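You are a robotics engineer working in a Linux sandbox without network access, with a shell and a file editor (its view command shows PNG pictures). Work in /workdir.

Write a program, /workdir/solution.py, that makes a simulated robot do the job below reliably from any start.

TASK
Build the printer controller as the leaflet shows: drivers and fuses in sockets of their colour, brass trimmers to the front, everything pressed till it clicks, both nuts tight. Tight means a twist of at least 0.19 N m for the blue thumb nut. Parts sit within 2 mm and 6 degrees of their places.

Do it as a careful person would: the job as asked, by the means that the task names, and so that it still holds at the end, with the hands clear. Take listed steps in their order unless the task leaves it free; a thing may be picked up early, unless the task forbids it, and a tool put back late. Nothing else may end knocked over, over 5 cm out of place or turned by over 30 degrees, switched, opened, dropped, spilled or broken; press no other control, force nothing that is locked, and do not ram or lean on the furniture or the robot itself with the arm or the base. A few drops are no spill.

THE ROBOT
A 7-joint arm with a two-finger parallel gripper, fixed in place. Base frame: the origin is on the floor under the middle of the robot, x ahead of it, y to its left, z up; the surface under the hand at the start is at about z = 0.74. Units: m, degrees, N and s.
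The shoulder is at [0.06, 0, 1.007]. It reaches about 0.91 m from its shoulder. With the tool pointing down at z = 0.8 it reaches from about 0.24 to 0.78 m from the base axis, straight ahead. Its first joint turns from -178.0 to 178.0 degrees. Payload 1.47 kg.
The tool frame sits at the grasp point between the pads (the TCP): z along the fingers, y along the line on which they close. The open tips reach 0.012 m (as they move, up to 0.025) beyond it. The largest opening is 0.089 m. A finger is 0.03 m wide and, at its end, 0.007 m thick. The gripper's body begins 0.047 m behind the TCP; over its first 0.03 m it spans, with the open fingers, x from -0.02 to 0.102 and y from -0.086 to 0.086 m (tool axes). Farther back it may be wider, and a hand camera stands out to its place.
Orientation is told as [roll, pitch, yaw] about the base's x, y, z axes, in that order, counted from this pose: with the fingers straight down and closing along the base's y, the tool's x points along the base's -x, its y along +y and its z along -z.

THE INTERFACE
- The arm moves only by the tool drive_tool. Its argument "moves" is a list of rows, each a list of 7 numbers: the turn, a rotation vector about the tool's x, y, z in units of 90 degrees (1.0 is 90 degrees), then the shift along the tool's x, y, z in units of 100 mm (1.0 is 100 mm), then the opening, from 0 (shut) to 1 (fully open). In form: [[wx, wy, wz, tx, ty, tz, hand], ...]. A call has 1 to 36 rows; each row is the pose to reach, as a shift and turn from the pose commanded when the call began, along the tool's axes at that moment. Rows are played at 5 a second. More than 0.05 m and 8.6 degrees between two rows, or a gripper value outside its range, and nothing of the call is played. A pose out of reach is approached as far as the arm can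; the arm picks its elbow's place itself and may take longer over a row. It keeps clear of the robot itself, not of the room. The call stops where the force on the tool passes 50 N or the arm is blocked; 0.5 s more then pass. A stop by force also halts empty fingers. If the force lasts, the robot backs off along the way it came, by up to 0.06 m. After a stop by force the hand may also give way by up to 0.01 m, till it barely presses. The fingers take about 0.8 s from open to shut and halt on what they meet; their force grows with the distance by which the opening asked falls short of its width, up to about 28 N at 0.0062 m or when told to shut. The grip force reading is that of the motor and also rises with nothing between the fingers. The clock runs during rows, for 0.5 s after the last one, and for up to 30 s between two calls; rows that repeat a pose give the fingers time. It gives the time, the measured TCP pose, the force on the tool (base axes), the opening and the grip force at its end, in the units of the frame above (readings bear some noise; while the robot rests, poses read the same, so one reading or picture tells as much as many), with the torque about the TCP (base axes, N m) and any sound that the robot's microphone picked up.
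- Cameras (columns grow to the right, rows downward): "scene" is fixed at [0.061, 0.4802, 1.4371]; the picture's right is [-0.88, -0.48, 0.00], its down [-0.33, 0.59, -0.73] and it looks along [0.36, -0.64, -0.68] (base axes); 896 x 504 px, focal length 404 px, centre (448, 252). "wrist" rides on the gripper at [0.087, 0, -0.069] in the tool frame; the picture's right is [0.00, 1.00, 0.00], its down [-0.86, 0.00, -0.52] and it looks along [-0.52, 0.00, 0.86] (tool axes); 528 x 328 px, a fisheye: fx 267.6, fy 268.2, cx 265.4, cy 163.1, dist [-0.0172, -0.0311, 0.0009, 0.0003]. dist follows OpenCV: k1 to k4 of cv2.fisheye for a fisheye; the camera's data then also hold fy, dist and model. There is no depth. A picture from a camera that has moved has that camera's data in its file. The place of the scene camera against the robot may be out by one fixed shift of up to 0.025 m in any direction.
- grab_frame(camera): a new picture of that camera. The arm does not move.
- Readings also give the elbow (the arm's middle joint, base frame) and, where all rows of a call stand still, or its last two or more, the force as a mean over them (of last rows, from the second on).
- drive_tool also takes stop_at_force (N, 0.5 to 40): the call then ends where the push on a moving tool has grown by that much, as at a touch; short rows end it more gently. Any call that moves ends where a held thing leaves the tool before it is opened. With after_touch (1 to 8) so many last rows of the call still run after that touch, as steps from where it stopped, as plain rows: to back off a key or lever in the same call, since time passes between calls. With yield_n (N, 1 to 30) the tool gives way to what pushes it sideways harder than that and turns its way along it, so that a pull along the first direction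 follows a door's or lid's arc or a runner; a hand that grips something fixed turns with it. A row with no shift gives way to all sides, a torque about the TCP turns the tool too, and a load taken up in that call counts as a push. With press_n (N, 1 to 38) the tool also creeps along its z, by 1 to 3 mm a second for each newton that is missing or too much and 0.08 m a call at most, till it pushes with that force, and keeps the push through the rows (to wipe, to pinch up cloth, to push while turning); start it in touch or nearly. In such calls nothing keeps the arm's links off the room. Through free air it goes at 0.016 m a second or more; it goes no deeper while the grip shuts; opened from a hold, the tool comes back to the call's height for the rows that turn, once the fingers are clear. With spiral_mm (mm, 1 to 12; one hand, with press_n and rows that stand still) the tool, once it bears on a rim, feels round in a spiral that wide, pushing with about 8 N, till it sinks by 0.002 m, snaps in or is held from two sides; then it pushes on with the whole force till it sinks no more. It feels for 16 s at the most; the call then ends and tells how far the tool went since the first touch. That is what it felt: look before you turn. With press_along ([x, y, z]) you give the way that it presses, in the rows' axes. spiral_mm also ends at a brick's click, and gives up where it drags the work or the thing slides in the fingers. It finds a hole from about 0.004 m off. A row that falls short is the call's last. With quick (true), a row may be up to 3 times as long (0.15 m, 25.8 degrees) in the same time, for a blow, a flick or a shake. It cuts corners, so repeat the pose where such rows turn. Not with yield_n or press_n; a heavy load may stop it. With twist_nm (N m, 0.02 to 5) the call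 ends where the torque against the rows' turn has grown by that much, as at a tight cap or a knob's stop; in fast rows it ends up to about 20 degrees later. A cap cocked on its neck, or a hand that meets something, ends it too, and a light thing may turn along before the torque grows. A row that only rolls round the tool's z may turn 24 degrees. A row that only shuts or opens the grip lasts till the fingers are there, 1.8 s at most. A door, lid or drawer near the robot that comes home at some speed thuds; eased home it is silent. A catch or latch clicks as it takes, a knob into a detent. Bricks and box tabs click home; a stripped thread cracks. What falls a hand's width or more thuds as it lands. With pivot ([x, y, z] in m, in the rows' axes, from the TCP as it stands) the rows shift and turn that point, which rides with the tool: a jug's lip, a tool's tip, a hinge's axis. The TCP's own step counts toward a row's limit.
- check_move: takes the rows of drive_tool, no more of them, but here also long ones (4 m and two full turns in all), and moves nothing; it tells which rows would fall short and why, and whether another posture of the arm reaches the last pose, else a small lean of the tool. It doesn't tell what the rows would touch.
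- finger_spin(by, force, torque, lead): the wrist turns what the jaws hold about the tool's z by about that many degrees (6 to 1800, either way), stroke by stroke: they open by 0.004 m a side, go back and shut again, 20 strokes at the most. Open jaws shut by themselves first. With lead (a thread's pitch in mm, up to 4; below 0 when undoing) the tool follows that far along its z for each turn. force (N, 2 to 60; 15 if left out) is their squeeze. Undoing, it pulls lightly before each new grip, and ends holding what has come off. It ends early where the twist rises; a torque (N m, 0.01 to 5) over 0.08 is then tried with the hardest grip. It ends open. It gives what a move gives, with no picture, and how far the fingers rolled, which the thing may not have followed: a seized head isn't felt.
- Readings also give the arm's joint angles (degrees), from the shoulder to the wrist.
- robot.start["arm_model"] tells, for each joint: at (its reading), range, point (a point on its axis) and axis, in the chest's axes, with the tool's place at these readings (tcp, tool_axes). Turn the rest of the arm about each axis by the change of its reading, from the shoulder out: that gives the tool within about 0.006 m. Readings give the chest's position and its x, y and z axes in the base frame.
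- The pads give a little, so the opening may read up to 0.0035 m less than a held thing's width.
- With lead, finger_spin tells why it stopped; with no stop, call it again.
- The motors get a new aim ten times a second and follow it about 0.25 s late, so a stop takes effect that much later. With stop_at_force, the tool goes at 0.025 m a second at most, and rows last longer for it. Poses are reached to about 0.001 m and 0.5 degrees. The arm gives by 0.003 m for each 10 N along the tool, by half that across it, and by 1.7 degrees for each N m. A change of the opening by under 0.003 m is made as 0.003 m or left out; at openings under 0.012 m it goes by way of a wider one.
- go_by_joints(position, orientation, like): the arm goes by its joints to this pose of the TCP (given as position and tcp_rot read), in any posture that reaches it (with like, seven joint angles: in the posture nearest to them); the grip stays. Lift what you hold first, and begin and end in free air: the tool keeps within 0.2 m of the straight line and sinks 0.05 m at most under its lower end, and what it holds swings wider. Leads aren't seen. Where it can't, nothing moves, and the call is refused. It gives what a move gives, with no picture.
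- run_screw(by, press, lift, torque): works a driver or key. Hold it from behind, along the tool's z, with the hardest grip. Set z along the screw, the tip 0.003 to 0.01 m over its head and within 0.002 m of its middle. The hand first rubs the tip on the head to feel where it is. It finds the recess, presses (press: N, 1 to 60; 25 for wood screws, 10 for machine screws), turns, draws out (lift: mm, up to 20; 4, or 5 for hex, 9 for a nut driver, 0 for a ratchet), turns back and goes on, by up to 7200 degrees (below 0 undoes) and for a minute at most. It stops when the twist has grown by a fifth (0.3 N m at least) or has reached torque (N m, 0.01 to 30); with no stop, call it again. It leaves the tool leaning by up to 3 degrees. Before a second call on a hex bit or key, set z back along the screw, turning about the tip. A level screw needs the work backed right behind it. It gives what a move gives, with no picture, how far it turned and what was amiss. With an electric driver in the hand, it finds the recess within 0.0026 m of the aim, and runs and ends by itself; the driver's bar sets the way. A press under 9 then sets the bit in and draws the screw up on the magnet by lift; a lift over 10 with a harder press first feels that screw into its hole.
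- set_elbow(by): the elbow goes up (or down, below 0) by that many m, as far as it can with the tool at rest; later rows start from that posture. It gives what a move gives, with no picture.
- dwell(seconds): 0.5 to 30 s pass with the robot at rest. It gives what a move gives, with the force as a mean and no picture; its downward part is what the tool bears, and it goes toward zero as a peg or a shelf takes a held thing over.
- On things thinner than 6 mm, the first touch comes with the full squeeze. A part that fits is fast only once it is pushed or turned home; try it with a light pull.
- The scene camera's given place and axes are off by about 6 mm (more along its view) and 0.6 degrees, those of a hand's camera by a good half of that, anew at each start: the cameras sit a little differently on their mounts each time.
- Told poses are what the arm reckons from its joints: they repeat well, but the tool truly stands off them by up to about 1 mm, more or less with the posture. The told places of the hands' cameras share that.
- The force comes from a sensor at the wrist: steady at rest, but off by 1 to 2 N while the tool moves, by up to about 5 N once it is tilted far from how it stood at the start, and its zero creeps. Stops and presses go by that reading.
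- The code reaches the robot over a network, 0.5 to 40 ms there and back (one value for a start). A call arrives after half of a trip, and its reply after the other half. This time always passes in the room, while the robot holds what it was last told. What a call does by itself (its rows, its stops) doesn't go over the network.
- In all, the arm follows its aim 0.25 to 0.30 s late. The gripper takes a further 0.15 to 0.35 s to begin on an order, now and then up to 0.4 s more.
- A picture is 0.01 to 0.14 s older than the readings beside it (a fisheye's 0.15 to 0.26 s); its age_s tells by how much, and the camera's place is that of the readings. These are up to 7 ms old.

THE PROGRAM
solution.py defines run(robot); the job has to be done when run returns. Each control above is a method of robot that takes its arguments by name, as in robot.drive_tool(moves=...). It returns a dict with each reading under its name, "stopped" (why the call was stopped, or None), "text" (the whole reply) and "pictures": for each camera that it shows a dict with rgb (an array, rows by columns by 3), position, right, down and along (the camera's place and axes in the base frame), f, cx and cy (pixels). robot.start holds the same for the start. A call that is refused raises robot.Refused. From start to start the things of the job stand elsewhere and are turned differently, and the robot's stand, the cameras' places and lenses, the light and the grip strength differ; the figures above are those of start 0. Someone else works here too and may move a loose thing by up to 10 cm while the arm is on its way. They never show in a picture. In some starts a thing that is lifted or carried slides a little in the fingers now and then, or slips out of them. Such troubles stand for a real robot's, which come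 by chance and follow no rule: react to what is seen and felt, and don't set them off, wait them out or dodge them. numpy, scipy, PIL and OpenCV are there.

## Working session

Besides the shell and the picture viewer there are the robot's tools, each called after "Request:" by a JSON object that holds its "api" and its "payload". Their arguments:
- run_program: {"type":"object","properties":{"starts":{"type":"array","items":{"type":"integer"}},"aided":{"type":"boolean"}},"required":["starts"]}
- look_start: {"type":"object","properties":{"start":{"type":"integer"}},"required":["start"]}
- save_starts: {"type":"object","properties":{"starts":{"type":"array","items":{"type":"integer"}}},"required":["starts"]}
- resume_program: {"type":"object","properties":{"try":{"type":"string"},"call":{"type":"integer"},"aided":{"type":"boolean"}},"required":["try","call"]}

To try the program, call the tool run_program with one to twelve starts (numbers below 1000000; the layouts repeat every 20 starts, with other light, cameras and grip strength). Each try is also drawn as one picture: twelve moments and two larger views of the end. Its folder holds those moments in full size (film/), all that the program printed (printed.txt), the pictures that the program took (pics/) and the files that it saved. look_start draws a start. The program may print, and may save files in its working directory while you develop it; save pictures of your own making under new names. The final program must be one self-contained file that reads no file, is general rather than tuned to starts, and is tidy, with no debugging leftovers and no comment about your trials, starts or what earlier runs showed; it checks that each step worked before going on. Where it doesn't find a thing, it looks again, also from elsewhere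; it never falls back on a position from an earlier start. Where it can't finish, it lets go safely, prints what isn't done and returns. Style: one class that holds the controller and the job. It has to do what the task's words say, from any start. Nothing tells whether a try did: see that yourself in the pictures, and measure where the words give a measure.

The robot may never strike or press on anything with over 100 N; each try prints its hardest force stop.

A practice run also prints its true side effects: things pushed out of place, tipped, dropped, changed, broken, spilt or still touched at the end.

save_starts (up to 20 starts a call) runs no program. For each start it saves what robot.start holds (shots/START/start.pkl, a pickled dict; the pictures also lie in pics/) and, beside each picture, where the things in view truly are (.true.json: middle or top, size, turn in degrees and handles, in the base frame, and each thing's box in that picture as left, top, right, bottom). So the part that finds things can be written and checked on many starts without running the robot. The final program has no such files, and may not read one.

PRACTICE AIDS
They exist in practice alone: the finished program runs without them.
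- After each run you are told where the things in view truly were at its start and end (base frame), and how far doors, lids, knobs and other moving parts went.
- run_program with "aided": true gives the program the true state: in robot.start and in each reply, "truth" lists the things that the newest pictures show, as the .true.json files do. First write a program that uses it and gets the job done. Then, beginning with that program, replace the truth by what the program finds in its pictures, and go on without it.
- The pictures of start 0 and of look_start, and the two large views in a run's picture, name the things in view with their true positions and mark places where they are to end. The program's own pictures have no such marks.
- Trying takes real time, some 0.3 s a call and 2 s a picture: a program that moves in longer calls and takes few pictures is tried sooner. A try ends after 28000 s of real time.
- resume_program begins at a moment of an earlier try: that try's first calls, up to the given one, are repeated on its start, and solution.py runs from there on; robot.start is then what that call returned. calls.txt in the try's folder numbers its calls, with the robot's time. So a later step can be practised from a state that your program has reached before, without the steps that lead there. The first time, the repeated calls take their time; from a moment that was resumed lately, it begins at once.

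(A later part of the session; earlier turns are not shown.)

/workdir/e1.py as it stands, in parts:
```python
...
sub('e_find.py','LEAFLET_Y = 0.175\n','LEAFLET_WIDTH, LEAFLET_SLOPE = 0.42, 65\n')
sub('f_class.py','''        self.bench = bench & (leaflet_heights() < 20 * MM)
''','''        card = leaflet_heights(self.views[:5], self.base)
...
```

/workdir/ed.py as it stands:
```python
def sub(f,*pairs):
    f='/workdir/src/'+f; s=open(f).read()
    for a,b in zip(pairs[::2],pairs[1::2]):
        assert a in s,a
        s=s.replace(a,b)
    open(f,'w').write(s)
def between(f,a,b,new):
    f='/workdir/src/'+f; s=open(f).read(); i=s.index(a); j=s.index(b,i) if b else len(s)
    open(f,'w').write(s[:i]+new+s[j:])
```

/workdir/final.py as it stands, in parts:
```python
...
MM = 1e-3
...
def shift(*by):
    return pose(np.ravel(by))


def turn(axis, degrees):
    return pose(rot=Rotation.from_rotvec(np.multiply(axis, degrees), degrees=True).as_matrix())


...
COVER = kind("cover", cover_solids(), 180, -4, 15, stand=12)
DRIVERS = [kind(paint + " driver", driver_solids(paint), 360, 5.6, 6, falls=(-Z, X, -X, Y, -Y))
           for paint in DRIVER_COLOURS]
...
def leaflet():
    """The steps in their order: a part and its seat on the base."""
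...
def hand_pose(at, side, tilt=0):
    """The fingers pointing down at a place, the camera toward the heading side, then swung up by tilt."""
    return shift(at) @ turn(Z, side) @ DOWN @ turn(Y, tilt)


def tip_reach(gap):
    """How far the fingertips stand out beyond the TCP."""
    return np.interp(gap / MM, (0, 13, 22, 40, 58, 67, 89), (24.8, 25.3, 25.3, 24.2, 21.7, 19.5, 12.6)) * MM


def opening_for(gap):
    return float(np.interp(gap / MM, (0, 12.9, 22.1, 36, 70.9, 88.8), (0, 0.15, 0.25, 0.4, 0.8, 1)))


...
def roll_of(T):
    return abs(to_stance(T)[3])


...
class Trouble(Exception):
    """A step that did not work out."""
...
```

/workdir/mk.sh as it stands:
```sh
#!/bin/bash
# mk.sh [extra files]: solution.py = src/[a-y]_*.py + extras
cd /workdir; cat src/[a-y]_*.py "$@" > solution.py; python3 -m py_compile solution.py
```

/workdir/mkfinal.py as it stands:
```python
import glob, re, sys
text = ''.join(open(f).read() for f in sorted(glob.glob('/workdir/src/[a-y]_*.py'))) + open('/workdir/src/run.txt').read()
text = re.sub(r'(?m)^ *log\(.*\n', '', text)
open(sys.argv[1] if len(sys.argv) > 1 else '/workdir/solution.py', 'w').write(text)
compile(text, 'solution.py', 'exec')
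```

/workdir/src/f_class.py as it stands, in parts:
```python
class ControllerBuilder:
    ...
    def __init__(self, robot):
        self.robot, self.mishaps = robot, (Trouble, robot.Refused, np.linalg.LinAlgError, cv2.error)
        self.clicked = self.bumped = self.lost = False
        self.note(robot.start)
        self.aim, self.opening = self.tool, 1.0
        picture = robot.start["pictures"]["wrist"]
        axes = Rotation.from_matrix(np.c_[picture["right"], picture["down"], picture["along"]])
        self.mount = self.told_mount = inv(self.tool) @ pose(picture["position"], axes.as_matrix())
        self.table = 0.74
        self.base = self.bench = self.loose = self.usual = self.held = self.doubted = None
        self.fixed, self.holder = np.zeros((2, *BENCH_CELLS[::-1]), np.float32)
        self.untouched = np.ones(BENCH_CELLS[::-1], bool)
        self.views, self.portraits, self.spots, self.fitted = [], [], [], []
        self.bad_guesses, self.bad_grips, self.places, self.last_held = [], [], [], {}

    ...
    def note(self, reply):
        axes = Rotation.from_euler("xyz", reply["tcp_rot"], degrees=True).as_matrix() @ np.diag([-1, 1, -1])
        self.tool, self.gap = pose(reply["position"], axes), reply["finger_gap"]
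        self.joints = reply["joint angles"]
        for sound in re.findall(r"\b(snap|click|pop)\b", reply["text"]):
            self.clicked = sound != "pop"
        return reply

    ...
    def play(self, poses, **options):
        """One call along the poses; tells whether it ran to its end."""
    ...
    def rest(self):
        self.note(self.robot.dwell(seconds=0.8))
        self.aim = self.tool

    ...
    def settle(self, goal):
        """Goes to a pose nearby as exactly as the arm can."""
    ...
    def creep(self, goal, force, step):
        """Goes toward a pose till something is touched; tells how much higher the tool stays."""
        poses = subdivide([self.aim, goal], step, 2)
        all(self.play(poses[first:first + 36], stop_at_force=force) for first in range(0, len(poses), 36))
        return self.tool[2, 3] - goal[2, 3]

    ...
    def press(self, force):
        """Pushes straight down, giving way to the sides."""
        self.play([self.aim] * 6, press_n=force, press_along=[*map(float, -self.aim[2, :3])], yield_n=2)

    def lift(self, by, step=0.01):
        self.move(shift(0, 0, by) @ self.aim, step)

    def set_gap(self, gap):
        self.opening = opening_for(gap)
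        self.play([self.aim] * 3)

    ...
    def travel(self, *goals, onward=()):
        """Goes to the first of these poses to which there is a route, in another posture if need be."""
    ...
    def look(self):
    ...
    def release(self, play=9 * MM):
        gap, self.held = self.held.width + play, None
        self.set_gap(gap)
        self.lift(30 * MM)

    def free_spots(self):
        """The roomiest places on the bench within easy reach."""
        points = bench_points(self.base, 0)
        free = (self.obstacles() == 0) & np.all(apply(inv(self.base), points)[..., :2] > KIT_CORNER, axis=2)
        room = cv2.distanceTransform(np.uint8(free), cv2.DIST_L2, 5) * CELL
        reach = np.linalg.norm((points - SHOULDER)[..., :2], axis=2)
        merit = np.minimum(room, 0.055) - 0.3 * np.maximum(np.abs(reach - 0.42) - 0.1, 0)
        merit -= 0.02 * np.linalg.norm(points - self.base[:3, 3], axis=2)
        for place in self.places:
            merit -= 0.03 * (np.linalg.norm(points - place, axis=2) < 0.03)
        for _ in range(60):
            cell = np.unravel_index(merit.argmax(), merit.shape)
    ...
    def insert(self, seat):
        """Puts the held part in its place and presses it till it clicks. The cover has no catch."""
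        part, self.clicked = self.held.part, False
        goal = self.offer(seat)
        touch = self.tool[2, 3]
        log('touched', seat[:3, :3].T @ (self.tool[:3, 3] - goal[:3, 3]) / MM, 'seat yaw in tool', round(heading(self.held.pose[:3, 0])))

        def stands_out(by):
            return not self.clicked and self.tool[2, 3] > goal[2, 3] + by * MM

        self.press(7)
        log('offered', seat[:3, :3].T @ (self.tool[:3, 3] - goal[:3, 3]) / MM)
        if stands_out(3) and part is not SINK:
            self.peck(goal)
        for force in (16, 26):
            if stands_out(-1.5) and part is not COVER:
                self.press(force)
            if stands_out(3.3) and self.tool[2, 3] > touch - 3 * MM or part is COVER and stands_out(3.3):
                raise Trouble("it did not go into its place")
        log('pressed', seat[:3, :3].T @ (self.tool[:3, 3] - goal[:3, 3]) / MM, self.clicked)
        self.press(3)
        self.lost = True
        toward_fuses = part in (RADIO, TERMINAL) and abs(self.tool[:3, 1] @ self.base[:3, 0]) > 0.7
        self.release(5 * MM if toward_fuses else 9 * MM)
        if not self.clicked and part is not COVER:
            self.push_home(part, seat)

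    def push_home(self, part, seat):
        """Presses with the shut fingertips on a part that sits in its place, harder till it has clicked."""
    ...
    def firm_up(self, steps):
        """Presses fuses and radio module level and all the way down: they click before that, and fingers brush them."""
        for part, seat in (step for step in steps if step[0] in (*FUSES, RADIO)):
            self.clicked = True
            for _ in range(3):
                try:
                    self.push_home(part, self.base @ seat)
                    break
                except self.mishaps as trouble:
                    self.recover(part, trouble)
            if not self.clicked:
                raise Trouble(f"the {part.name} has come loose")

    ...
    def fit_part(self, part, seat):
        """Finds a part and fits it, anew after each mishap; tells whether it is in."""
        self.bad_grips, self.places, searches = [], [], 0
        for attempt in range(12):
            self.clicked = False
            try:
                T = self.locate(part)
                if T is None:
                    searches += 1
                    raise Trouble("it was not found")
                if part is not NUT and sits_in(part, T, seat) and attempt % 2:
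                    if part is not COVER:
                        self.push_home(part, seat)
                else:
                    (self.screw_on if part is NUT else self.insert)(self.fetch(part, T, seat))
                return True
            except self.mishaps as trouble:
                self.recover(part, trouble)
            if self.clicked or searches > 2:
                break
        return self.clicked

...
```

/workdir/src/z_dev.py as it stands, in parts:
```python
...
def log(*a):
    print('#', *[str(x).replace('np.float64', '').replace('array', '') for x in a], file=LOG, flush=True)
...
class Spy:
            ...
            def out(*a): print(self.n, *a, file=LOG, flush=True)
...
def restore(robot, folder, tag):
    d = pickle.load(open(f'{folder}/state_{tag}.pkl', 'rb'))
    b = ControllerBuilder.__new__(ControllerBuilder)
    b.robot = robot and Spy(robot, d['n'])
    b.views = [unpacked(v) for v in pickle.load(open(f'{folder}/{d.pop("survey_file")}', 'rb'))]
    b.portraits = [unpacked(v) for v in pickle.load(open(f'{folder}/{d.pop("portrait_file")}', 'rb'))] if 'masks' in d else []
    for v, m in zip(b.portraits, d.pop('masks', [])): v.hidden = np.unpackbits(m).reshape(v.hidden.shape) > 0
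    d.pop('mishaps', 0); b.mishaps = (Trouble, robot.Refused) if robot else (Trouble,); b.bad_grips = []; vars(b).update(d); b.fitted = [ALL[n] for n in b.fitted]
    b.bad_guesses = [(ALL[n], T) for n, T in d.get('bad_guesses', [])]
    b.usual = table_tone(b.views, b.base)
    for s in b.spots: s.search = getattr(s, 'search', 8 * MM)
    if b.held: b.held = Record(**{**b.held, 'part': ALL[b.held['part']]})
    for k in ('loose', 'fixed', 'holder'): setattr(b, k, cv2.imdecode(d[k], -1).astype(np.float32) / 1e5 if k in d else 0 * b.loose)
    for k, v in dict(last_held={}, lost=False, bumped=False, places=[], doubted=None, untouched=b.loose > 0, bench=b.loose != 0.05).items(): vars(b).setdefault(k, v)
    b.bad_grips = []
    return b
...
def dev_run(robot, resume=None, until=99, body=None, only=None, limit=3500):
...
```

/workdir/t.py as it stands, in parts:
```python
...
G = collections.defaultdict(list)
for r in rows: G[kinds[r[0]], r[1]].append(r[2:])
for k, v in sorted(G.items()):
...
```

```bash
cd /workdir && sed -i "s/for r in rows: G\[kinds\[r\[0\]\]/for r in rows: G[kinds.get(r[0], '?')/" t.py && python3 t.py; grep -h -A8 "^# touched" runs/043_start204/log.txt | cut -c1-140 | head -90
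```

```text
('?', 7) 1 pops 0 F before 6.8..6.8 after 3.0 3.0 3.0 side 1.2 1.2
('?', 26) 1 pops 0 F before 24.6..24.6 after 5.1 5.1 5.1 side 2.3 2.3
('board', 16) 11 pops 0 F before 13.2..17.5 after 1.9 2.5 4.3 side 1.9 3.1
('board', 26) 13 pops 0 F before 22.6..26.5 after -1.5 3.5 5.4 side 2.3 5.8
('cover', 7) 20 pops 0 F before 5.2..8.2 after 1.3 3.0 4.5 side 1.4 3.0
('cover', 13) 2 pops 0 F before 11.6..13.2 after 2.8 3.5 4.2 side 2.7 3.1
('driver', 13) 1 pops 0 F before 7.7..7.7 after 2.3 2.3 2.3 side 3.0 3.0
('driver', 16) 1 pops 0 F before 17.7..17.7 after -3.5 -3.5 -3.5 side 5.5 5.5
('driver', 26) 117 pops 28 F before 23.0..29.3 after -0.3 4.3 6.4 side 2.0 4.0
('fan', 13) 1 pops 0 F before 10.6..10.6 after 3.9 3.9 3.9 side 0.4 0.4
('fan', 16) 2 pops 0 F before 14.7..14.9 after 2.9 3.8 4.8 side 1.2 1.9
('fan', 26) 19 pops 0 F before 22.9..26.0 after 2.0 4.3 5.8 side 1.3 2.9
('fuse', 16) 37 pops 0 F before 7.9..18.6 after -8.1 3.3 5.6 side 1.7 7.6
('fuse', 26) 12 pops 0 F before 21.7..25.2 after 3.7 4.2 5.7 side 2.6 3.2
('radio', 16) 21 pops 0 F before 7.6..18.2 after -3.4 3.5 5.4 side 1.4 5.4
('radio', 26) 3 pops 0 F before 0.5..24.4 after 0.9 2.9 4.0 side 2.4 2.4
('sink', 7) 1 pops 0 F before 6.4..6.4 after 2.7 2.7 2.7 side 0.1 0.1
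('sink', 16) 119 pops 0 F before 12.2..17.0 after -0.2 3.8 6.5 side 1.5 3.5
('tb', 13) 1 pops 0 F before 11.1..11.1 after 3.6 3.6 3.6 side 0.9 0.9
('tb', 16) 21 pops 1 F before 12.6..32.2 after -6.3 3.1 5.4 side 1.5 6.7
('tb', 26) 25 pops 0 F before 22.9..26.5 after -0.7 4.2 6.3 side 2.1 3.3
# touched [-0.4  0.6  1.9] seat yaw in tool 0
154 press<insert 6 7 2 351.9 458.7 776.9 [0.0, -0.3, 135.1] F [-0.9, -1.7, 7.0] g 52.6 q7 97
# offered [-0.5  0.8  1.5]
155 press<insert 6 16 2 351.7 458.5 776.2 [-0.3, -0.1, 135.1] F [-0.4, -0.6, 13.4] g 52.6 q7 98
156 press<insert 6 26 2 351.6 457.9 775.2 [-0.7, -0.1, 135.0] F [-0.9, -1.2, 23.7] g 52.6 q7 98 heard: snap
# pressed [-0.1 -0.  -0.2] True
157 press<insert 6 3 2 351.6 457.9 775.2 [-0.7, -0.1, 135.0] F [0.4, 1.2, 4.3] g 52.6 q7 98
158 set_gap<release 3 351.6 457.9 775.3 [-0.7, -0.1, 135.0] F [-0.3, 0.1, 0.3] g 62.3 q7 98
159 follow<lift 4 350.1 455.7 802.4 [-0.7, -0.1, 135.1] F [-0.1, 0.1, 0.4] g 62.3 q7 98
--
# touched [0.5 0.1 1.3] seat yaw in tool 180
222 press<insert 6 7 2 311.7 518.9 787.2 [0.4, 0.1, -45.1] F [-0.9, -1.5, 6.8] g 20.5 q7 -76
# offered [0.3 0.1 1.1]
223 press<insert 6 16 2 311.6 518.7 787.0 [0.9, 0.3, -45.1] F [-0.9, -0.6, 14.0] g 20.5 q7 -76
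224 press<insert 6 26 2 311.5 518.8 786.1 [0.6, 0.0, -45.0] F [-0.8, -1.3, 24.8] g 20.5 q7 -76 heard: snap
# pressed [ 0.3 -0.1 -0. ] True
225 press<insert 6 3 2 311.5 518.7 786.1 [0.5, 0.1, -45.0] F [0.1, 1.3, 5.4] g 20.5 q7 -76
226 set_gap<release 3 311.5 518.8 786.2 [0.3, 0.1, -45.0] F [0.0, 0.0, 0.1] g 29.9 q7 -76
227 follow<lift 4 310.9 516.6 812.7 [0.3, 0.1, -45.0] F [-0.1, -0.1, -0.2] g 29.9 q7 -75
--
# touched [-0.2  0.6  5. ] seat yaw in tool 180
261 press<insert 6 7 2 338.1 493.6 791.6 [0.1, 0.1, -44.7] F [-0.8, -1.5, 6.7] g 20.5 q7 -71
# offered [-0.2  0.9  5. ]
262 press<peck 6 13 2 338.2 493.6 791.6 [0.1, 0.1, -44.6] F [-1.0, -0.5, 11.3] g 20.5 q7 -71
# pecked [-0.2  0.9  5. ] 0.0
263 press<peck 6 2 2 337.9 492.5 788.2 [0.2, 0.1, -44.8] F [1.2, 2.5, 0.4] g 20.5 q7 -71
264 follow<peck 3 335.7 491.4 794.9 [0.0, 0.0, -44.7] F [0.0, 0.2, 0.5] g 20.5 q7 -71
266 follow<settle 1 336.7 492.4 796.5 [0.0, 0.1, -44.7] F [-0.3, 0.1, 0.0] g 20.5 q7 -71
268 follow<settle 1 337.5 491.5 795.6 [0.0, 0.1, -45.2] F [-0.1, -0.1, 0.1] g 20.5 q7 -71
--
# touched [-0.4 -0.1  1.5] seat yaw in tool -180
315 press<insert 6 7 2 364.6 466.1 787.6 [0.3, 0.0, -44.8] F [-0.7, -1.5, 6.8] g 20.5 q7 -83
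# offered [-0.3  0.1  1.4]
316 press<insert 6 16 2 364.4 465.9 787.4 [0.7, 0.1, -44.8] F [-0.8, -1.7, 14.4] g 20.5 q7 -83
317 press<insert 6 26 2 365.0 465.6 786.2 [0.5, 0.4, -44.8] F [-1.3, -2.1, 26.0] g 20.5 q7 -84 heard: snap
# pressed [0.4 0.  0. ] True
318 press<insert 6 3 2 364.9 465.7 786.2 [0.4, 0.1, -44.8] F [0.7, 1.4, 3.7] g 20.5 q7 -83
319 set_gap<release 3 364.9 465.7 786.2 [0.2, 0.0, -44.8] F [-0.3, 0.0, 0.4] g 29.9 q7 -83
320 follow<lift 4 363.3 464.0 812.9 [0.3, 0.1, -45.3] F [-0.1, 0.0, 0.3] g 29.9 q7 -82
--
# touched [0.3 0.3 3. ] seat yaw in tool 90
355 press<insert 6 7 2 386.4 444.4 787.8 [-0.2, 0.0, -134.9] F [-1.6, -1.5, 7.2] g 15.1 q7 0
# offered [0.2 0.1 1. ]
356 press<insert 6 16 2 386.1 444.2 787.6 [-0.3, 0.6, -135.0] F [-0.5, -1.5, 15.0] g 15.1 q7 0
357 press<insert 6 26 2 385.8 444.0 786.6 [-0.4, 1.0, -135.1] F [-1.3, -2.7, 25.0] g 15.1 q7 0 heard: snap
# pressed [ 0.1 -0.6 -0.2] True
358 press<insert 6 3 2 385.9 444.1 786.7 [-0.4, 0.6, -135.1] F [1.2, 1.7, 5.2] g 15.1 q7 0
359 set_gap<release 3 385.9 444.1 786.6 [-0.4, 0.5, -135.1] F [-0.4, -0.2, 0.3] g 24.5 q7 0
360 follow<lift 4 385.2 442.0 813.2 [-0.3, 0.6, -135.1] F [-0.3, 0.0, 0.0] g 24.5 q7 0
--
# touched [-0.3 -0.4  1.3] seat yaw in tool 90
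394 press<insert 6 7 2 410.5 421.0 787.9 [-0.1, 0.3, -135.0] F [-1.5, -1.2, 6.8] g 15.1 q7 -5
# offered [-0.3 -0.4  1.1]
395 press<insert 6 16 2 410.4 420.9 787.7 [-0.1, 0.5, -135.1] F [-0.7, -1.4, 15.0] g 15.1 q7 -5
396 press<insert 6 26 2 410.3 420.4 786.7 [-0.2, 0.9, -135.0] F [-1.8, -1.4, 24.8] g 15.1 q7 -5 heard: snap
# pressed [ 0.  -1.  -0.1] True
397 press<insert 6 3 2 410.3 420.4 786.9 [-0.1, 0.7, -134.9] F [1.4, 1.4, 3.3] g 15.1 q7 -5
398 set_gap<release 3 408.5 419.0 783.2 [0.0, 0.2, -134.9] F [-0.1, -0.1, 0.3] g 24.5 q7 -5
399 follow<lift 4 408.6 418.8 813.4 [0.0, 0.3, -134.9] F [0.0, -0.1, 0.0] g 24.5 q7 -4
--
# touched [-0.4 -0.8  1.2] seat yaw in tool 0
606 press<insert 6 7 2 315.7 518.7 795.9 [0.0, 0.1, -44.7] F [-0.4, -1.4, 5.5] g 13.0 q7 -54
# offered [-0.2 -0.8  1.1]
607 press<insert 6 16 2 315.0 518.3 794.6 [0.4, 0.1, -44.6] F [-1.3, -2.9, 15.3] g 13.3 q7 -54 heard: snap
# pressed [ 0.  -0.  -0.2] True
608 press<insert 6 3 2 315.0 518.4 794.6 [0.2, 0.1, -44.7] F [0.9, 1.1, 3.7] g 13.3 q7 -54
609 set_gap<release 3 314.1 516.4 792.4 [-0.3, 0.1, -44.7] F [0.1, -0.4, 0.5] g 22.0 q7 -54
610 follow<lift 4 314.3 515.7 822.2 [-0.3, 0.1, -44.7] F [-0.1, 0.0, 0.0] g 22.0 q7 -56
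# ==== checkpoint 7 call 611 real 646 sim 274
--
# touched [-0.  -0.1  1.2] seat yaw in tool 0
644 press<insert 6 7 2 339.8 494.1 797.8 [0.2, -0.1, -45.1] F [-0.6, -1.9, 7.0] g 13.0 q7 -57
# offered [-0.  -0.4  1. ]
645 press<insert 6 16 2 339.7 493.4 796.7 [0.5, 0.0, -45.1] F [-0.4, -2.3, 14.0] g 13.3 q7 -57 heard: snap
# pressed [-0.4  0.2 -0.1] True
646 press<insert 6 3 2 339.7 493.4 796.8 [0.4, 0.0, -45.1] F [1.5, 2.2, 2.0] g 13.3 q7 -57
647 set_gap<release 3 339.2 492.1 794.2 [0.3, 0.5, -45.1] F [0.0, 0.1, 0.3] g 22.0 q7 -58
648 follow<lift 4 339.3 491.7 824.7 [0.4, 0.5, -45.1] F [-0.1, -0.3, 0.1] g 22.0 q7 -59
# ==== checkpoint 8 call 649 real 671 sim 291
--
# touched [-0.5  0.1  1.4] seat yaw in tool 90
706 press<insert 6 7 2 363.3 470.5 795.8 [0.2, 0.2, -134.8] F [-1.2, -2.0, 7.1] g 13.3 q7 21
# offered [-0.5  0.4  1.2]
707 press<insert 6 16 2 363.0 469.9 794.7 [0.2, 0.6, -134.8] F [-1.7, -3.1, 15.8] g 13.3 q7 22 heard: snap
# pressed [-0.2 -0.2  0.1] True
708 press<insert 6 3 2 363.0 469.6 794.7 [0.1, 0.9, -134.9] F [1.6, 2.4, 2.6] g 13.3 q7 22
709 set_gap<release 3 362.1 468.1 792.7 [0.2, 0.4, -134.9] F [-0.3, 0.0, 0.7] g 22.0 q7 22
710 follow<lift 4 363.1 468.4 822.5 [0.2, 0.4, -134.9] F [-0.3, -0.2, 0.2] g 22.0 q7 21
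# ==== checkpoint 9 call 711 real 731 sim 317
--
```

```bash
cd /workdir && grep "checkpoint 6" runs/046_start220/log.txt; cat > x1.py <<'E'
def run(robot):
    def body(b):
        b.note(robot.start); b.aim = b.tool
        stats = {}
        for rep, (i, yaw) in enumerate(itertools.product(range(1, 6), (90, -90, 180))):
            part, seat = leaflet()[i]; seat = b.base @ seat
            width = 20.3 * MM if yaw == 180 else 15.2 * MM
            tool = seat @ hand_pose((0, 0, 6.1 * MM + tip_reach(width)), yaw)
            if roll_of(tool) > 140: tool = tool @ turn(Z, 180)
            for variant in range(4):
                b.opening = opening_for(width + 9 * MM)
                b.travel(shift(0, 0, 0.015) @ tool); b.rest(); b.settle(shift(0, 0, 0.006) @ tool); b.creep(tool, 5, 2 * MM); b.set_gap(0)
                b.clicked = True
                b.press(7); b.press(16); b.press(26)
                before = b.tool[:3, 3].copy()
                if variant == 0: b.press(3)
                if variant == 1: b.press(14); b.press(8)
                if variant == 2: b.opening = opening_for(width + 9 * MM); b.play([shift(0, 0, 5 * MM) @ b.aim] * 3)
                else:
                    if variant == 3: b.press(13)
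                    b.set_gap(width + 9 * MM)
                stats.setdefault(variant, []).append((not b.clicked, *(b.tool[:3, 3] - before) / MM))
                b.lift(0.02)
                if not b.clicked:
                    try: b.push_home(part, seat)
                    except Trouble as t: print(t, variant, i); b.push_home(DRIVERS[2], b.base @ leaflet()[3][1]); print('board pushed', b.clicked)
        for k, v in stats.items():
            v = np.array(v); print(k, len(v), 'pops', v[:, 0].sum(), 'min', v[:, 1:].min(0), 'median', np.median(v[:, 1:], 0), 'max', v[:, 1:].max(0))
    dev_run(robot, resume=('046_start220', 6), body=body, limit=3000)
E
./mk.sh src/z_dev.py x1.py
```

```text
# ==== checkpoint 6 call 702 real 520 sim 399
```

Request:
{"api": "resume_program", "payload": {"try": "046_start220", "call": 702, "aided": true}}

```text
start 220: the program ran to its end; ended at 2140 s after 865 calls; force stops 0; side effects: none; picture: runs/051_start220/film.png
truly, at the start (base frame, m): controller cover middle [0.545, 0.011, 0.756], turned -92.0 degrees; controller board middle [0.279, 0.102, 0.757], turned -88.0 degrees; red stepper driver middle [0.311, -0.287, 0.746], turned -70.0 degrees; green stepper driver middle [0.274, -0.049, 0.746], turned -100.0 degrees; purple stepper driver middle [0.239, -0.215, 0.746], turned 168.0 degrees; white stepper driver middle [0.336, -0.143, 0.746], turned -100.0 degrees; blue stepper driver middle [0.279, -0.13, 0.746], turned -49.0 degrees; small heat sink middle [0.49, -0.131, 0.746], turned 117.0 degrees; small heat sink middle [0.574, -0.206, 0.746], turned 21.0 degrees; small heat sink middle [0.484, 0.078, 0.746], turned -46.0 degrees; small heat sink middle [0.279, -0.083, 0.746],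 turned 38.0 degrees; small heat sink middle [0.365, 0.045, 0.746], turned -71.0 degrees; radio module middle [0.221, -0.07, 0.747], turned -20.0 degrees; red fuse middle [0.425, 0.18, 0.755], turned -90.0 degrees; yellow fuse middle [0.381, 0.18, 0.755], turned -90.0 degrees; green terminal block middle [0.444, 0.108, 0.747], turned 69.0 degrees
truly, at the end (base frame, m): controller cover middle [0.545, 0.011, 0.756], turned -92.0 degrees; controller board middle [0.423, -0.025, 0.756], turned -90.0 degrees; red stepper driver middle [0.437, 0.043, 0.761], turned -90.0 degrees; green stepper driver middle [0.437, 0.009, 0.761], turned -90.0 degrees; purple stepper driver middle [0.438, -0.025, 0.761], turned -89.0 degrees; white stepper driver middle [0.438, -0.059, 0.761], turned -90.0 degrees; blue stepper driver middle [0.438, -0.093, 0.761], turned -90.0 degrees; small heat sink middle [0.49, -0.131, 0.746], turned 117.0 degrees; small heat sink middle [0.574, -0.206, 0.746], turned 21.0 degrees; small heat sink middle [0.484, 0.078, 0.746], turned -46.0 degrees; small heat sink middle [0.273, -0.081, 0.746], turned 46.0 degrees; small heat sink middle [0.365, 0.045, 0.746], turned -71.0 degrees; radio module middle [0.221, -0.07, 0.747], turned -20.0 degrees; red fuse middle [0.425, 0.18, 0.755], turned -90.0 degrees; yellow fuse middle [0.381, 0.18, 0.755], turned -90.0 degrees; green terminal block middle [0.444, 0.108, 0.747], turned 69.0 degrees
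0 15 pops 0.0 min [-2.3 -1.  -2. ] median [ 0.2 -0.1  0. ] max [0.2 0.  0.1]
1 15 pops 0.0 min [ 0.  -0.1  0. ] median [0.1 0.  0.1] max [0.3 0.2 0.1]
2 15 pops 0.0 min [-5.2 -1.3 -5. ] median [-1.7 -0.1 -3.2] max [-0.4  1.8 -1.8]
3 15 pops 0.0 min [-0.1 -0.1 -0.1] median [0. 0. 0.] max [0.1 0.1 0.2]
```

```bash
cd /workdir && grep -v "check\|settle\|mend" runs/051_start220/log.txt | cut -c1-150 | sed -n 1,45p
```

```text
704 follow<travel 22 437.2 42.9 844.0 [0.0, 0.3, -179.6] F [-0.7, -0.4, 0.4] g 24.1 q7 9
705 follow<travel 1 437.3 43.7 802.3 [0.0, 0.3, -179.7] F [-0.3, -0.2, -0.1] g 24.1 q7 5
709 creep<body 4 5 436.6 43.5 787.1 [-0.2, -0.2, -179.7] F [-0.6, -0.3, 0.1] g 24.1 q7 3
710 set_gap<body 3 436.6 43.1 787.2 [-0.1, -0.2, -179.6] F [-0.6, -2.1, 0.2] g 15.1 q7 3
711 press<body 6 7 2 436.5 43.2 787.1 [0.1, 0.1, -179.4] F [-2.6, -1.3, 8.6] g 15.1 q7 3
712 press<body 6 16 2 436.4 43.2 787.1 [0.2, 0.3, -179.5] F [-1.9, -1.2, 14.5] g 15.1 q7 4
713 press<body 6 26 2 436.5 43.1 787.0 [0.1, 0.2, -179.5] F [-2.1, -1.1, 26.3] g 15.1 q7 3
714 press<body 6 3 2 436.5 43.2 787.1 [0.2, 0.0, -179.4] F [2.4, 0.0, 2.1] g 15.1 q7 4
715 set_gap<body 3 434.2 42.1 785.1 [0.0, -0.4, -179.4] F [-0.2, -0.1, 0.2] g 24.4 q7 3
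716 follow<lift 3 433.8 41.8 804.9 [0.0, -0.4, -179.5] F [-0.4, -0.3, 0.2] g 24.4 q7 5
718 follow<travel 3 437.1 43.3 801.8 [0.2, 0.0, -179.9] F [-0.4, -0.4, -0.1] g 24.4 q7 6
724 creep<body 3 5 436.4 43.4 787.5 [-0.3, 0.3, -179.4] F [-0.3, -0.1, 0.1] g 24.4 q7 3
725 set_gap<body 3 436.3 43.1 787.5 [-0.2, 0.2, -179.4] F [-0.3, -1.5, 0.2] g 15.1 q7 3
726 press<body 6 7 2 436.3 43.1 787.4 [-0.3, 0.4, -179.3] F [-0.9, -0.4, 6.4] g 15.1 q7 3
727 press<body 6 16 2 436.2 43.1 787.4 [-0.3, 0.5, -179.4] F [-2.3, -0.8, 16.6] g 15.1 q7 3
728 press<body 6 26 2 436.0 43.1 787.3 [-0.4, 1.0, -179.4] F [0.3, -0.2, 23.2] g 15.1 q7 3
729 press<body 6 14 2 436.1 43.1 787.3 [-0.3, 0.8, -179.4] F [0.7, 0.0, 15.0] g 15.1 q7 3
730 press<body 6 8 2 436.1 43.1 787.4 [-0.3, 0.6, -179.4] F [1.2, -0.3, 8.9] g 15.1 q7 3
731 set_gap<body 3 436.1 43.1 787.4 [-0.3, 0.6, -179.5] F [-0.4, -0.2, 0.3] g 24.4 q7 3
732 follow<lift 3 433.3 42.3 802.3 [0.0, 0.0, -179.5] F [-0.4, -0.4, 0.0] g 24.4 q7 5
734 follow<travel 3 436.3 43.1 801.4 [0.0, -0.1, -179.5] F [-0.2, 0.0, -0.3] g 24.4 q7 5
740 creep<body 3 5 436.2 44.0 786.2 [0.0, -0.1, -179.9] F [-0.3, -0.3, 0.2] g 24.4 q7 4
741 set_gap<body 3 436.4 43.2 787.2 [0.1, -0.1, -179.9] F [-0.4, -2.9, 0.5] g 15.1 q7 4
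742 press<body 6 7 2 436.2 43.1 787.2 [0.0, 0.2, -179.7] F [-1.4, -1.0, 6.6] g 15.1 q7 4
743 press<body 6 16 2 436.1 43.1 787.2 [-0.1, 0.4, -179.7] F [-1.5, -1.3, 14.5] g 15.1 q7 4
744 press<body 6 26 2 436.1 43.1 787.1 [-0.1, 0.4, -179.6] F [-1.6, -1.0, 25.8] g 15.1 q7 4
745 body<dev_run 3 430.9 41.8 782.3 [0.1, -0.4, -179.5] F [-0.5, -0.3, 6.6] g 24.4 q7 3
746 follow<lift 3 429.7 40.6 799.4 [0.0, -0.7, -179.6] F [-0.6, -0.1, 0.0] g 24.4 q7 5
748 follow<travel 3 436.3 43.7 801.1 [0.1, -0.1, -179.6] F [-0.4, -0.1, 0.3] g 24.4 q7 5
752 creep<body 4 5 436.5 43.4 786.5 [0.1, 0.0, -179.6] F [-0.6, -0.3, 0.3] g 24.4 q7 4
753 set_gap<body 3 436.7 43.0 786.6 [-0.2, 0.1, -179.7] F [-0.1, -2.1, 0.8] g 15.1 q7 3
754 press<body 6 7 2 436.6 43.0 786.6 [-0.3, 0.2, -179.6] F [-1.1, -0.6, 6.9] g 15.1 q7 3
755 press<body 6 16 2 436.6 43.1 786.6 [0.0, 0.2, -179.7] F [-1.2, -1.4, 14.4] g 15.1 q7 4
756 press<body 6 26 2 436.5 43.0 786.6 [-0.2, 0.6, -179.7] F [-2.7, -0.1, 26.5] g 15.1 q7 3
757 press<body 6 13 2 436.5 43.0 786.6 [-0.1, 0.4, -179.7] F [1.4, -0.2, 12.6] g 15.1 q7 4
758 set_gap<body 3 436.5 43.0 786.7 [-0.1, 0.4, -179.6] F [-0.3, -0.4, 0.1] g 24.4 q7 4
759 follow<lift 3 432.3 41.6 799.4 [0.2, -0.2, -179.6] F [-0.6, -0.4, 0.1] g 24.4 q7 5
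761 follow<travel 3 436.1 43.6 801.9 [-0.2, -0.1, -179.7] F [-0.5, -0.2, 0.4] g 24.4 q7 5
767 creep<body 3 5 436.4 44.4 787.2 [-0.2, -0.1, -179.7] F [-0.2, -0.3, 0.4] g 24.4 q7 4
768 set_gap<body 3 436.1 43.1 787.2 [-0.1, -0.1, -179.6] F [-0.6, -3.1, 0.7] g 15.1 q7 4
769 press<body 6 7 2 436.1 43.0 787.1 [-0.2, 0.1, -179.6] F [-1.4, -0.2, 6.4] g 15.1 q7 3
770 press<body 6 16 2 436.1 43.1 787.1 [-0.1, 0.0, -179.6] F [-1.6, -0.4, 14.1] g 15.1 q7 4
771 press<body 6 26 2 435.9 43.1 787.0 [-0.1, 0.4, -179.6] F [-1.7, -1.8, 24.3] g 15.1 q7 4
772 press<body 6 3 2 436.1 43.1 787.1 [-0.1, 0.0, -179.5] F [2.2, 0.9, 2.4] g 15.1 q7 3
773 set_gap<body 3 434.0 42.1 785.1 [0.2, -0.7, -179.5] F [-0.1, -0.2, 0.3] g 24.4 q7 4
```

```bash
cd /workdir && cat > t.py <<'E'
import glob, re, collections, numpy as np
C = collections.Counter()
for f in sorted(glob.glob('runs/04[03]_*/log.txt') + glob.glob('runs/039_*/log.txt')):
    n = 0; out = []
    for l in open(f):
        m = re.search(r'checkpoint (\d+)', l)
        if m: out.append(n - int(m[1]))
        for h in re.findall(r'heard: (.*)', l):
            C[h[:40]] += 1
            n += len(re.findall(r'\b(snap|click)\b', h)) - len(re.findall(r'\bpop\b', h))
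    print(f[5:17], out)
print(C)
E
python3 t.py
```

```text
039_start120 [0, 0, 0, 0, 0, 0, 0, 0, 0, 0, 0, 0, 0, 0, 0, 0, 0, -1, -1, -2, -3]
039_start132 [0, 0, 0, 0, 0, 0, 0, 0, 0, 0, 0, 0, 0, 0, 0, 0, 0, -1, -1, -2, -3]
039_start157 [0, 0, 0, 0, 0, 0, 0, 0, 0, 0, 0, 0, 0, 0, 0, 0, 0, -1, -1, -2, -3]
039_start162 [0, 0, 0, 0, 0, 0, 0, 0, 0, 0, 0, 0, 0, 0, 0, 0, 0, -1, -1, -2, -3]
039_start167 [0, 0, 0, 0, 0, 0, 0, 0, 0, 0, 0, 0, 0, 0, 0, 0, 0, -1, -1, -2, -3]
039_start170 [0, 0, 0, 0, 0, 0, 0, 0, 0, 0, 0, 0, 0, 0, 0, 0, 0, -1, -1, -2, -3]
039_start171 [0, 0, 0, 0, 0, 0, 0, 0, 0, 0, 0, 0, 0, 0, 0, 0, 0, -1, -1, -2, -3]
039_start173 [0, 0, 0, 0, 0, 0, 0, 0, 0, 0, 0, 0, 0, 0, 0, 0, 0, -1, -1, -2, -3]
039_start174 [0, 0, 0, 0, 0, 0, 0, 0, 0, 0, 0, 0, 0, 0, 0, 0, 0, -1, -1, -2, -3]
039_start176 [0, 0, 0, 0, 0, 0, 0, 0, 0, 0, 0, 0, 0, 0, 0, 0, 0, -1, -1, -2, -3]
039_start178 [0, 0, 0, 0, 0, 0, 0, 0, 0, 0, 0, 0, 0, 0, 0, 0, 0, -1, -1, -2, -3]
039_start183 [0, 0, 0, 0, 0, 0, 0, 0, 0, 0, 0, 0, 0, 0, 0, 0, 0]
040_start183 []
043_start200 [0, 0, 0, 0, 0, 0, 0, 0, 0, 0, 0, 0, 0, 0, 0, 0, 0, -1, -1, -2, -3]
043_start201 [0, 0, 0, 0, 0, 0, 0, 0, 0, 0, 0, 0, 0, 0, 0, 0, 0, -1, -1, -2, -3]
043_start204 [0, 0, 0, 0, 0, 0, 0, 0, 0, 0, 0, 0, 0, 0, 0, 0, 0, -1, -1, -2, -3]
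043_start205 [0, 0, 0, 0, 0, 0, 0, 0, 0, 0, 0, 0, 0, 0, 0, 0, 0, -1, -1, -2, -3]
043_start206 [0, 0, 0, 0, 0, 0, 0, 0, 0, 0, 0, 0, 0, 0, 0, 0, 0, -1, -1, -2, -3]
043_start207 [0, 0, 0, 0, 0, 0, 0, 0, 0, 0, 0, 0, 0, 0, 0, 0, 0, -1, -1, -2, -3]
043_start209 [0, 0, 0, 0, 0, 0, 0, 0, 0, 0, 0, 0, 0, 0, 0, 0, 0, -1, -1, -2, -3]
043_start211 [0, 0, 0, 0, 0, 0, 0, 0, 0, 0, 0, 0, 0, 0, 0, 0, 0, -1, -1, -2, -3]
043_start213 [0, 0, 0, 0, 0, 0, 0, 0, 0, 0, 0, 0, 0, 0, 0, 0, 0, -1, -1, -2, -3]
043_start214 [0, 0, 0, 0, 0, 0, 0, 0, 0, 0, 0, 0, 0, 0, 0, 0, 0, -1, -1, -2, -3]
043_start217 [0, 0, 0, 0, 0, 0, 0, 0, 0, 0, 0, 0, 0, 0, 0, 0, 0, -1, -1, -2, -3]
043_start219 [0, 0, 0, 0, 0, 0, 0, 0, 0, 0, 0, 0, 0, 0, 0, 0]
Counter({'snap': 434, 'pop': 29, 'thud stopped in row 16: the held thing l': 2, 'snap stopped in row 2: the force on the ': 1, 'thud stopped in row 15: the held thing l': 1, 'thud stopped in row 11: the held thing l': 1, 'thud stopped in row 6: the held thing le': 1, 'thud, thud': 1})
```

```bash
cd /workdir && cp -r src src_bak6 && python3 - <<'E'
from ed import *
sub('f_class.py', '''        self.play([self.aim] * 6, press_n=force, press_along=[*map(float, -self.aim[2, :3])], yield_n=2)
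''', '''        self.push = force
        self.play([self.aim] * 6, press_n=force, press_along=[*map(float, -self.aim[2, :3])], yield_n=2)

    def ease_off(self):
        """Lessens the push by halves: eased at once, the arm springs back and pulls at what it holds."""
        while self.push > 9:
            self.press(self.push / 2 + 1)
''', '''        self.aim, self.opening = self.tool, 1.0
''', '''        self.aim, self.opening, self.push = self.tool, 1.0, 0
''', '''        self.press(3)
        self.lost = True
''', '''        self.ease_off()
        self.lost = True
''', '''        if not self.clicked and part is not COVER:
            self.push_home(part, seat)
''', '''        if not self.clicked and part is not COVER:
            self.make_fast(part, seat)
''', '''        self.lift(30 * MM)
        if not self.clicked:
            raise Trouble("it did not click")
''', '''        self.lift(30 * MM)

    def make_fast(self, part, seat):
        """Pushes a part home. If it stays silent, the catch that let go may be the board's, which takes
        under a push on its middle."""
        self.push_home(part, seat)
        if not self.clicked:
            topmost, place = [step for step in leaflet()[:len(self.fitted) + 1]
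                              if step[1][0, 3] == 0 and step[0] is not COVER][-1]
            self.push_home(topmost, self.base @ place)
        if not self.clicked:
            raise Trouble("it did not click")
''', '''                    self.push_home(part, self.base @ seat)
                    break
''', '''                    self.make_fast(part, self.base @ seat)
                    break
''', '''                    if part is not COVER:
                        self.push_home(part, seat)
''', '''                    if part is not COVER:
                        self.make_fast(part, seat)
''')
E
cat > x1.py <<'E'
def run(robot):
    def body(b):
        b.note(robot.start); b.aim = b.tool; b.opening = 0; b.push = 0; b.robot.n = 746
        part, seat = leaflet()[6]; b.clicked = False
        b.make_fast(part, b.base @ seat); print('clicked', b.clicked); b.look()
    dev_run(robot, resume=('046_start220', 6), body=body, limit=3000)
E
sed -i 's/dict(last_held={}, lost=False/dict(push=0, last_held={}, lost=False/' src/z_dev.py; ./mk.sh src/z_dev.py x1.py
```

```text
(no output)
```

Request:
{"api": "resume_program", "payload": {"try": "045_start220", "call": 746, "aided": true}}

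```text
start 220: the program ran to its end; ended at 1038 s after 25 calls; force stops 0; side effects: none; picture: runs/052_start220/film.png
truly, at the start (base frame, m): controller cover middle [0.545, 0.011, 0.756], turned -92.0 degrees; controller board middle [0.279, 0.102, 0.757], turned -88.0 degrees; red stepper driver middle [0.311, -0.287, 0.746], turned -70.0 degrees; green stepper driver middle [0.274, -0.049, 0.746], turned -100.0 degrees; purple stepper driver middle [0.239, -0.215, 0.746], turned 168.0 degrees; white stepper driver middle [0.336, -0.143, 0.746], turned -100.0 degrees; blue stepper driver middle [0.279, -0.13, 0.746], turned -49.0 degrees; small heat sink middle [0.49, -0.131, 0.746], turned 117.0 degrees; small heat sink middle [0.574, -0.206, 0.746], turned 21.0 degrees; small heat sink middle [0.484, 0.078, 0.746], turned -46.0 degrees; small heat sink middle [0.279, -0.083, 0.746], turned 38.0 degrees; small heat sink middle [0.365, 0.045, 0.746], turned -71.0 degrees; radio module middle [0.221, -0.07, 0.747], turned -20.0 degrees; red fuse middle [0.425, 0.18, 0.755], turned -90.0 degrees; yellow fuse middle [0.381, 0.18, 0.755], turned -90.0 degrees; green terminal block middle [0.444, 0.108, 0.747], turned 69.0 degrees
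truly, at the end (base frame, m): controller cover middle [0.545, 0.011, 0.756], turned -92.0 degrees; controller board middle [0.423, -0.025, 0.756], turned -90.0 degrees; red stepper driver middle [0.437, 0.043, 0.761], turned -90.0 degrees; green stepper driver middle [0.437, 0.009, 0.761], turned -90.0 degrees; purple stepper driver middle [0.438, -0.025, 0.761], turned -90.0 degrees; white stepper driver middle [0.438, -0.059, 0.761], turned -90.0 degrees; blue stepper driver middle [0.438, -0.093, 0.761], turned -90.0 degrees; small heat sink middle [0.49, -0.131, 0.746], turned 117.0 degrees; small heat sink middle [0.574, -0.206, 0.746], turned 21.0 degrees; small heat sink middle [0.484, 0.078, 0.746], turned -46.0 degrees; small heat sink middle [0.439, 0.043, 0.773], turned 90.0 degrees; small heat sink middle [0.365, 0.045, 0.746], turned -71.0 degrees; radio module middle [0.221, -0.07, 0.747], turned -20.0 degrees; red fuse middle [0.425, 0.18, 0.755], turned -90.0 degrees; yellow fuse middle [0.381, 0.18, 0.755], turned -90.0 degrees; green terminal block middle [0.444, 0.108, 0.747], turned 69.0 degrees
clicked True
```

```bash
cd /workdir && cut -c1-150 $(ls -d runs/052*)/log.txt | grep -v "settle\|mend"
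```

```text
748 follow<travel 3 438.5 44.0 818.4 [-0.3, -0.2, -89.5] F [-0.3, -0.5, 0.0] g 0.0 q7 -83
752 creep<feel 15 4 439.2 43.3 804.0 [0.0, 0.3, -90.0] F [-0.6, -0.3, 1.1] g 0.0 q7 -83 stopped in row 12: TOUCH
# tips touch [ 0.6 -0.3  1.2]
753 press<push_home 6 14 2 440.0 43.6 802.8 [0.3, 0.2, -90.0] F [-3.4, -0.5, 14.8] g 0.0 q7 -83
754 press<push_home 6 22 2 440.0 43.7 802.6 [0.5, 0.0, -89.9] F [-3.3, -0.2, 21.9] g 0.0 q7 -83
755 press<push_home 6 32 2 439.8 43.6 802.4 [1.1, 0.0, -89.9] F [-3.6, 0.0, 32.1] g 0.0 q7 -83
# pushed [ 1.2  0.  -0.4] False
756 press<push_home 6 3 2 435.6 43.2 803.9 [0.2, 0.0, -89.9] F [1.5, -0.1, 3.3] g 0.0 q7 -83
757 follow<lift 4 434.0 42.8 831.9 [-0.1, 0.0, -90.0] F [-0.3, -0.3, 0.0] g 0.0 q7 -84
759 follow<travel 22 437.2 -9.7 810.3 [0.3, -0.2, 130.2] F [-0.4, 0.0, 0.2] g 0.0 q7 48
760 follow<travel 7 439.0 -24.5 806.6 [0.1, 0.1, 90.5] F [-0.5, -0.3, 0.2] g 0.0 q7 86
766 creep<feel 16 4 438.9 -24.6 791.8 [-0.2, -0.1, 90.4] F [-0.4, -0.1, 0.7] g 0.0 q7 86 stopped in row 13: TOUCH
# tips touch [-0.1  0.   0.1]
767 press<push_home 6 14 2 439.5 -24.4 790.3 [-0.8, 0.0, 90.4] F [-2.2, -0.1, 13.9] g 0.0 q7 86 heard: snap
# pushed [ 0.5  0.2 -1.4] True
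768 press<push_home 6 3 2 438.7 -24.5 790.8 [-0.6, 0.0, 90.4] F [1.2, -0.5, 3.2] g 0.0 q7 86
769 follow<lift 4 436.7 -24.1 819.5 [-0.3, -0.1, 90.4] F [-0.5, 0.0, 0.4] g 0.0 q7 85
771 picture 0 body<dev_run<<module>
```

```bash
cd /workdir; echo 'def run(robot): dev_run(robot, limit=2800)' > x1.py; ./mk.sh src/z_dev.py x1.py; python3 mkfinal.py final.py; python3 lint.py final.py; awk 'length>120' final.py
```

```text
unused top ['run']
unused fields ['then']
```

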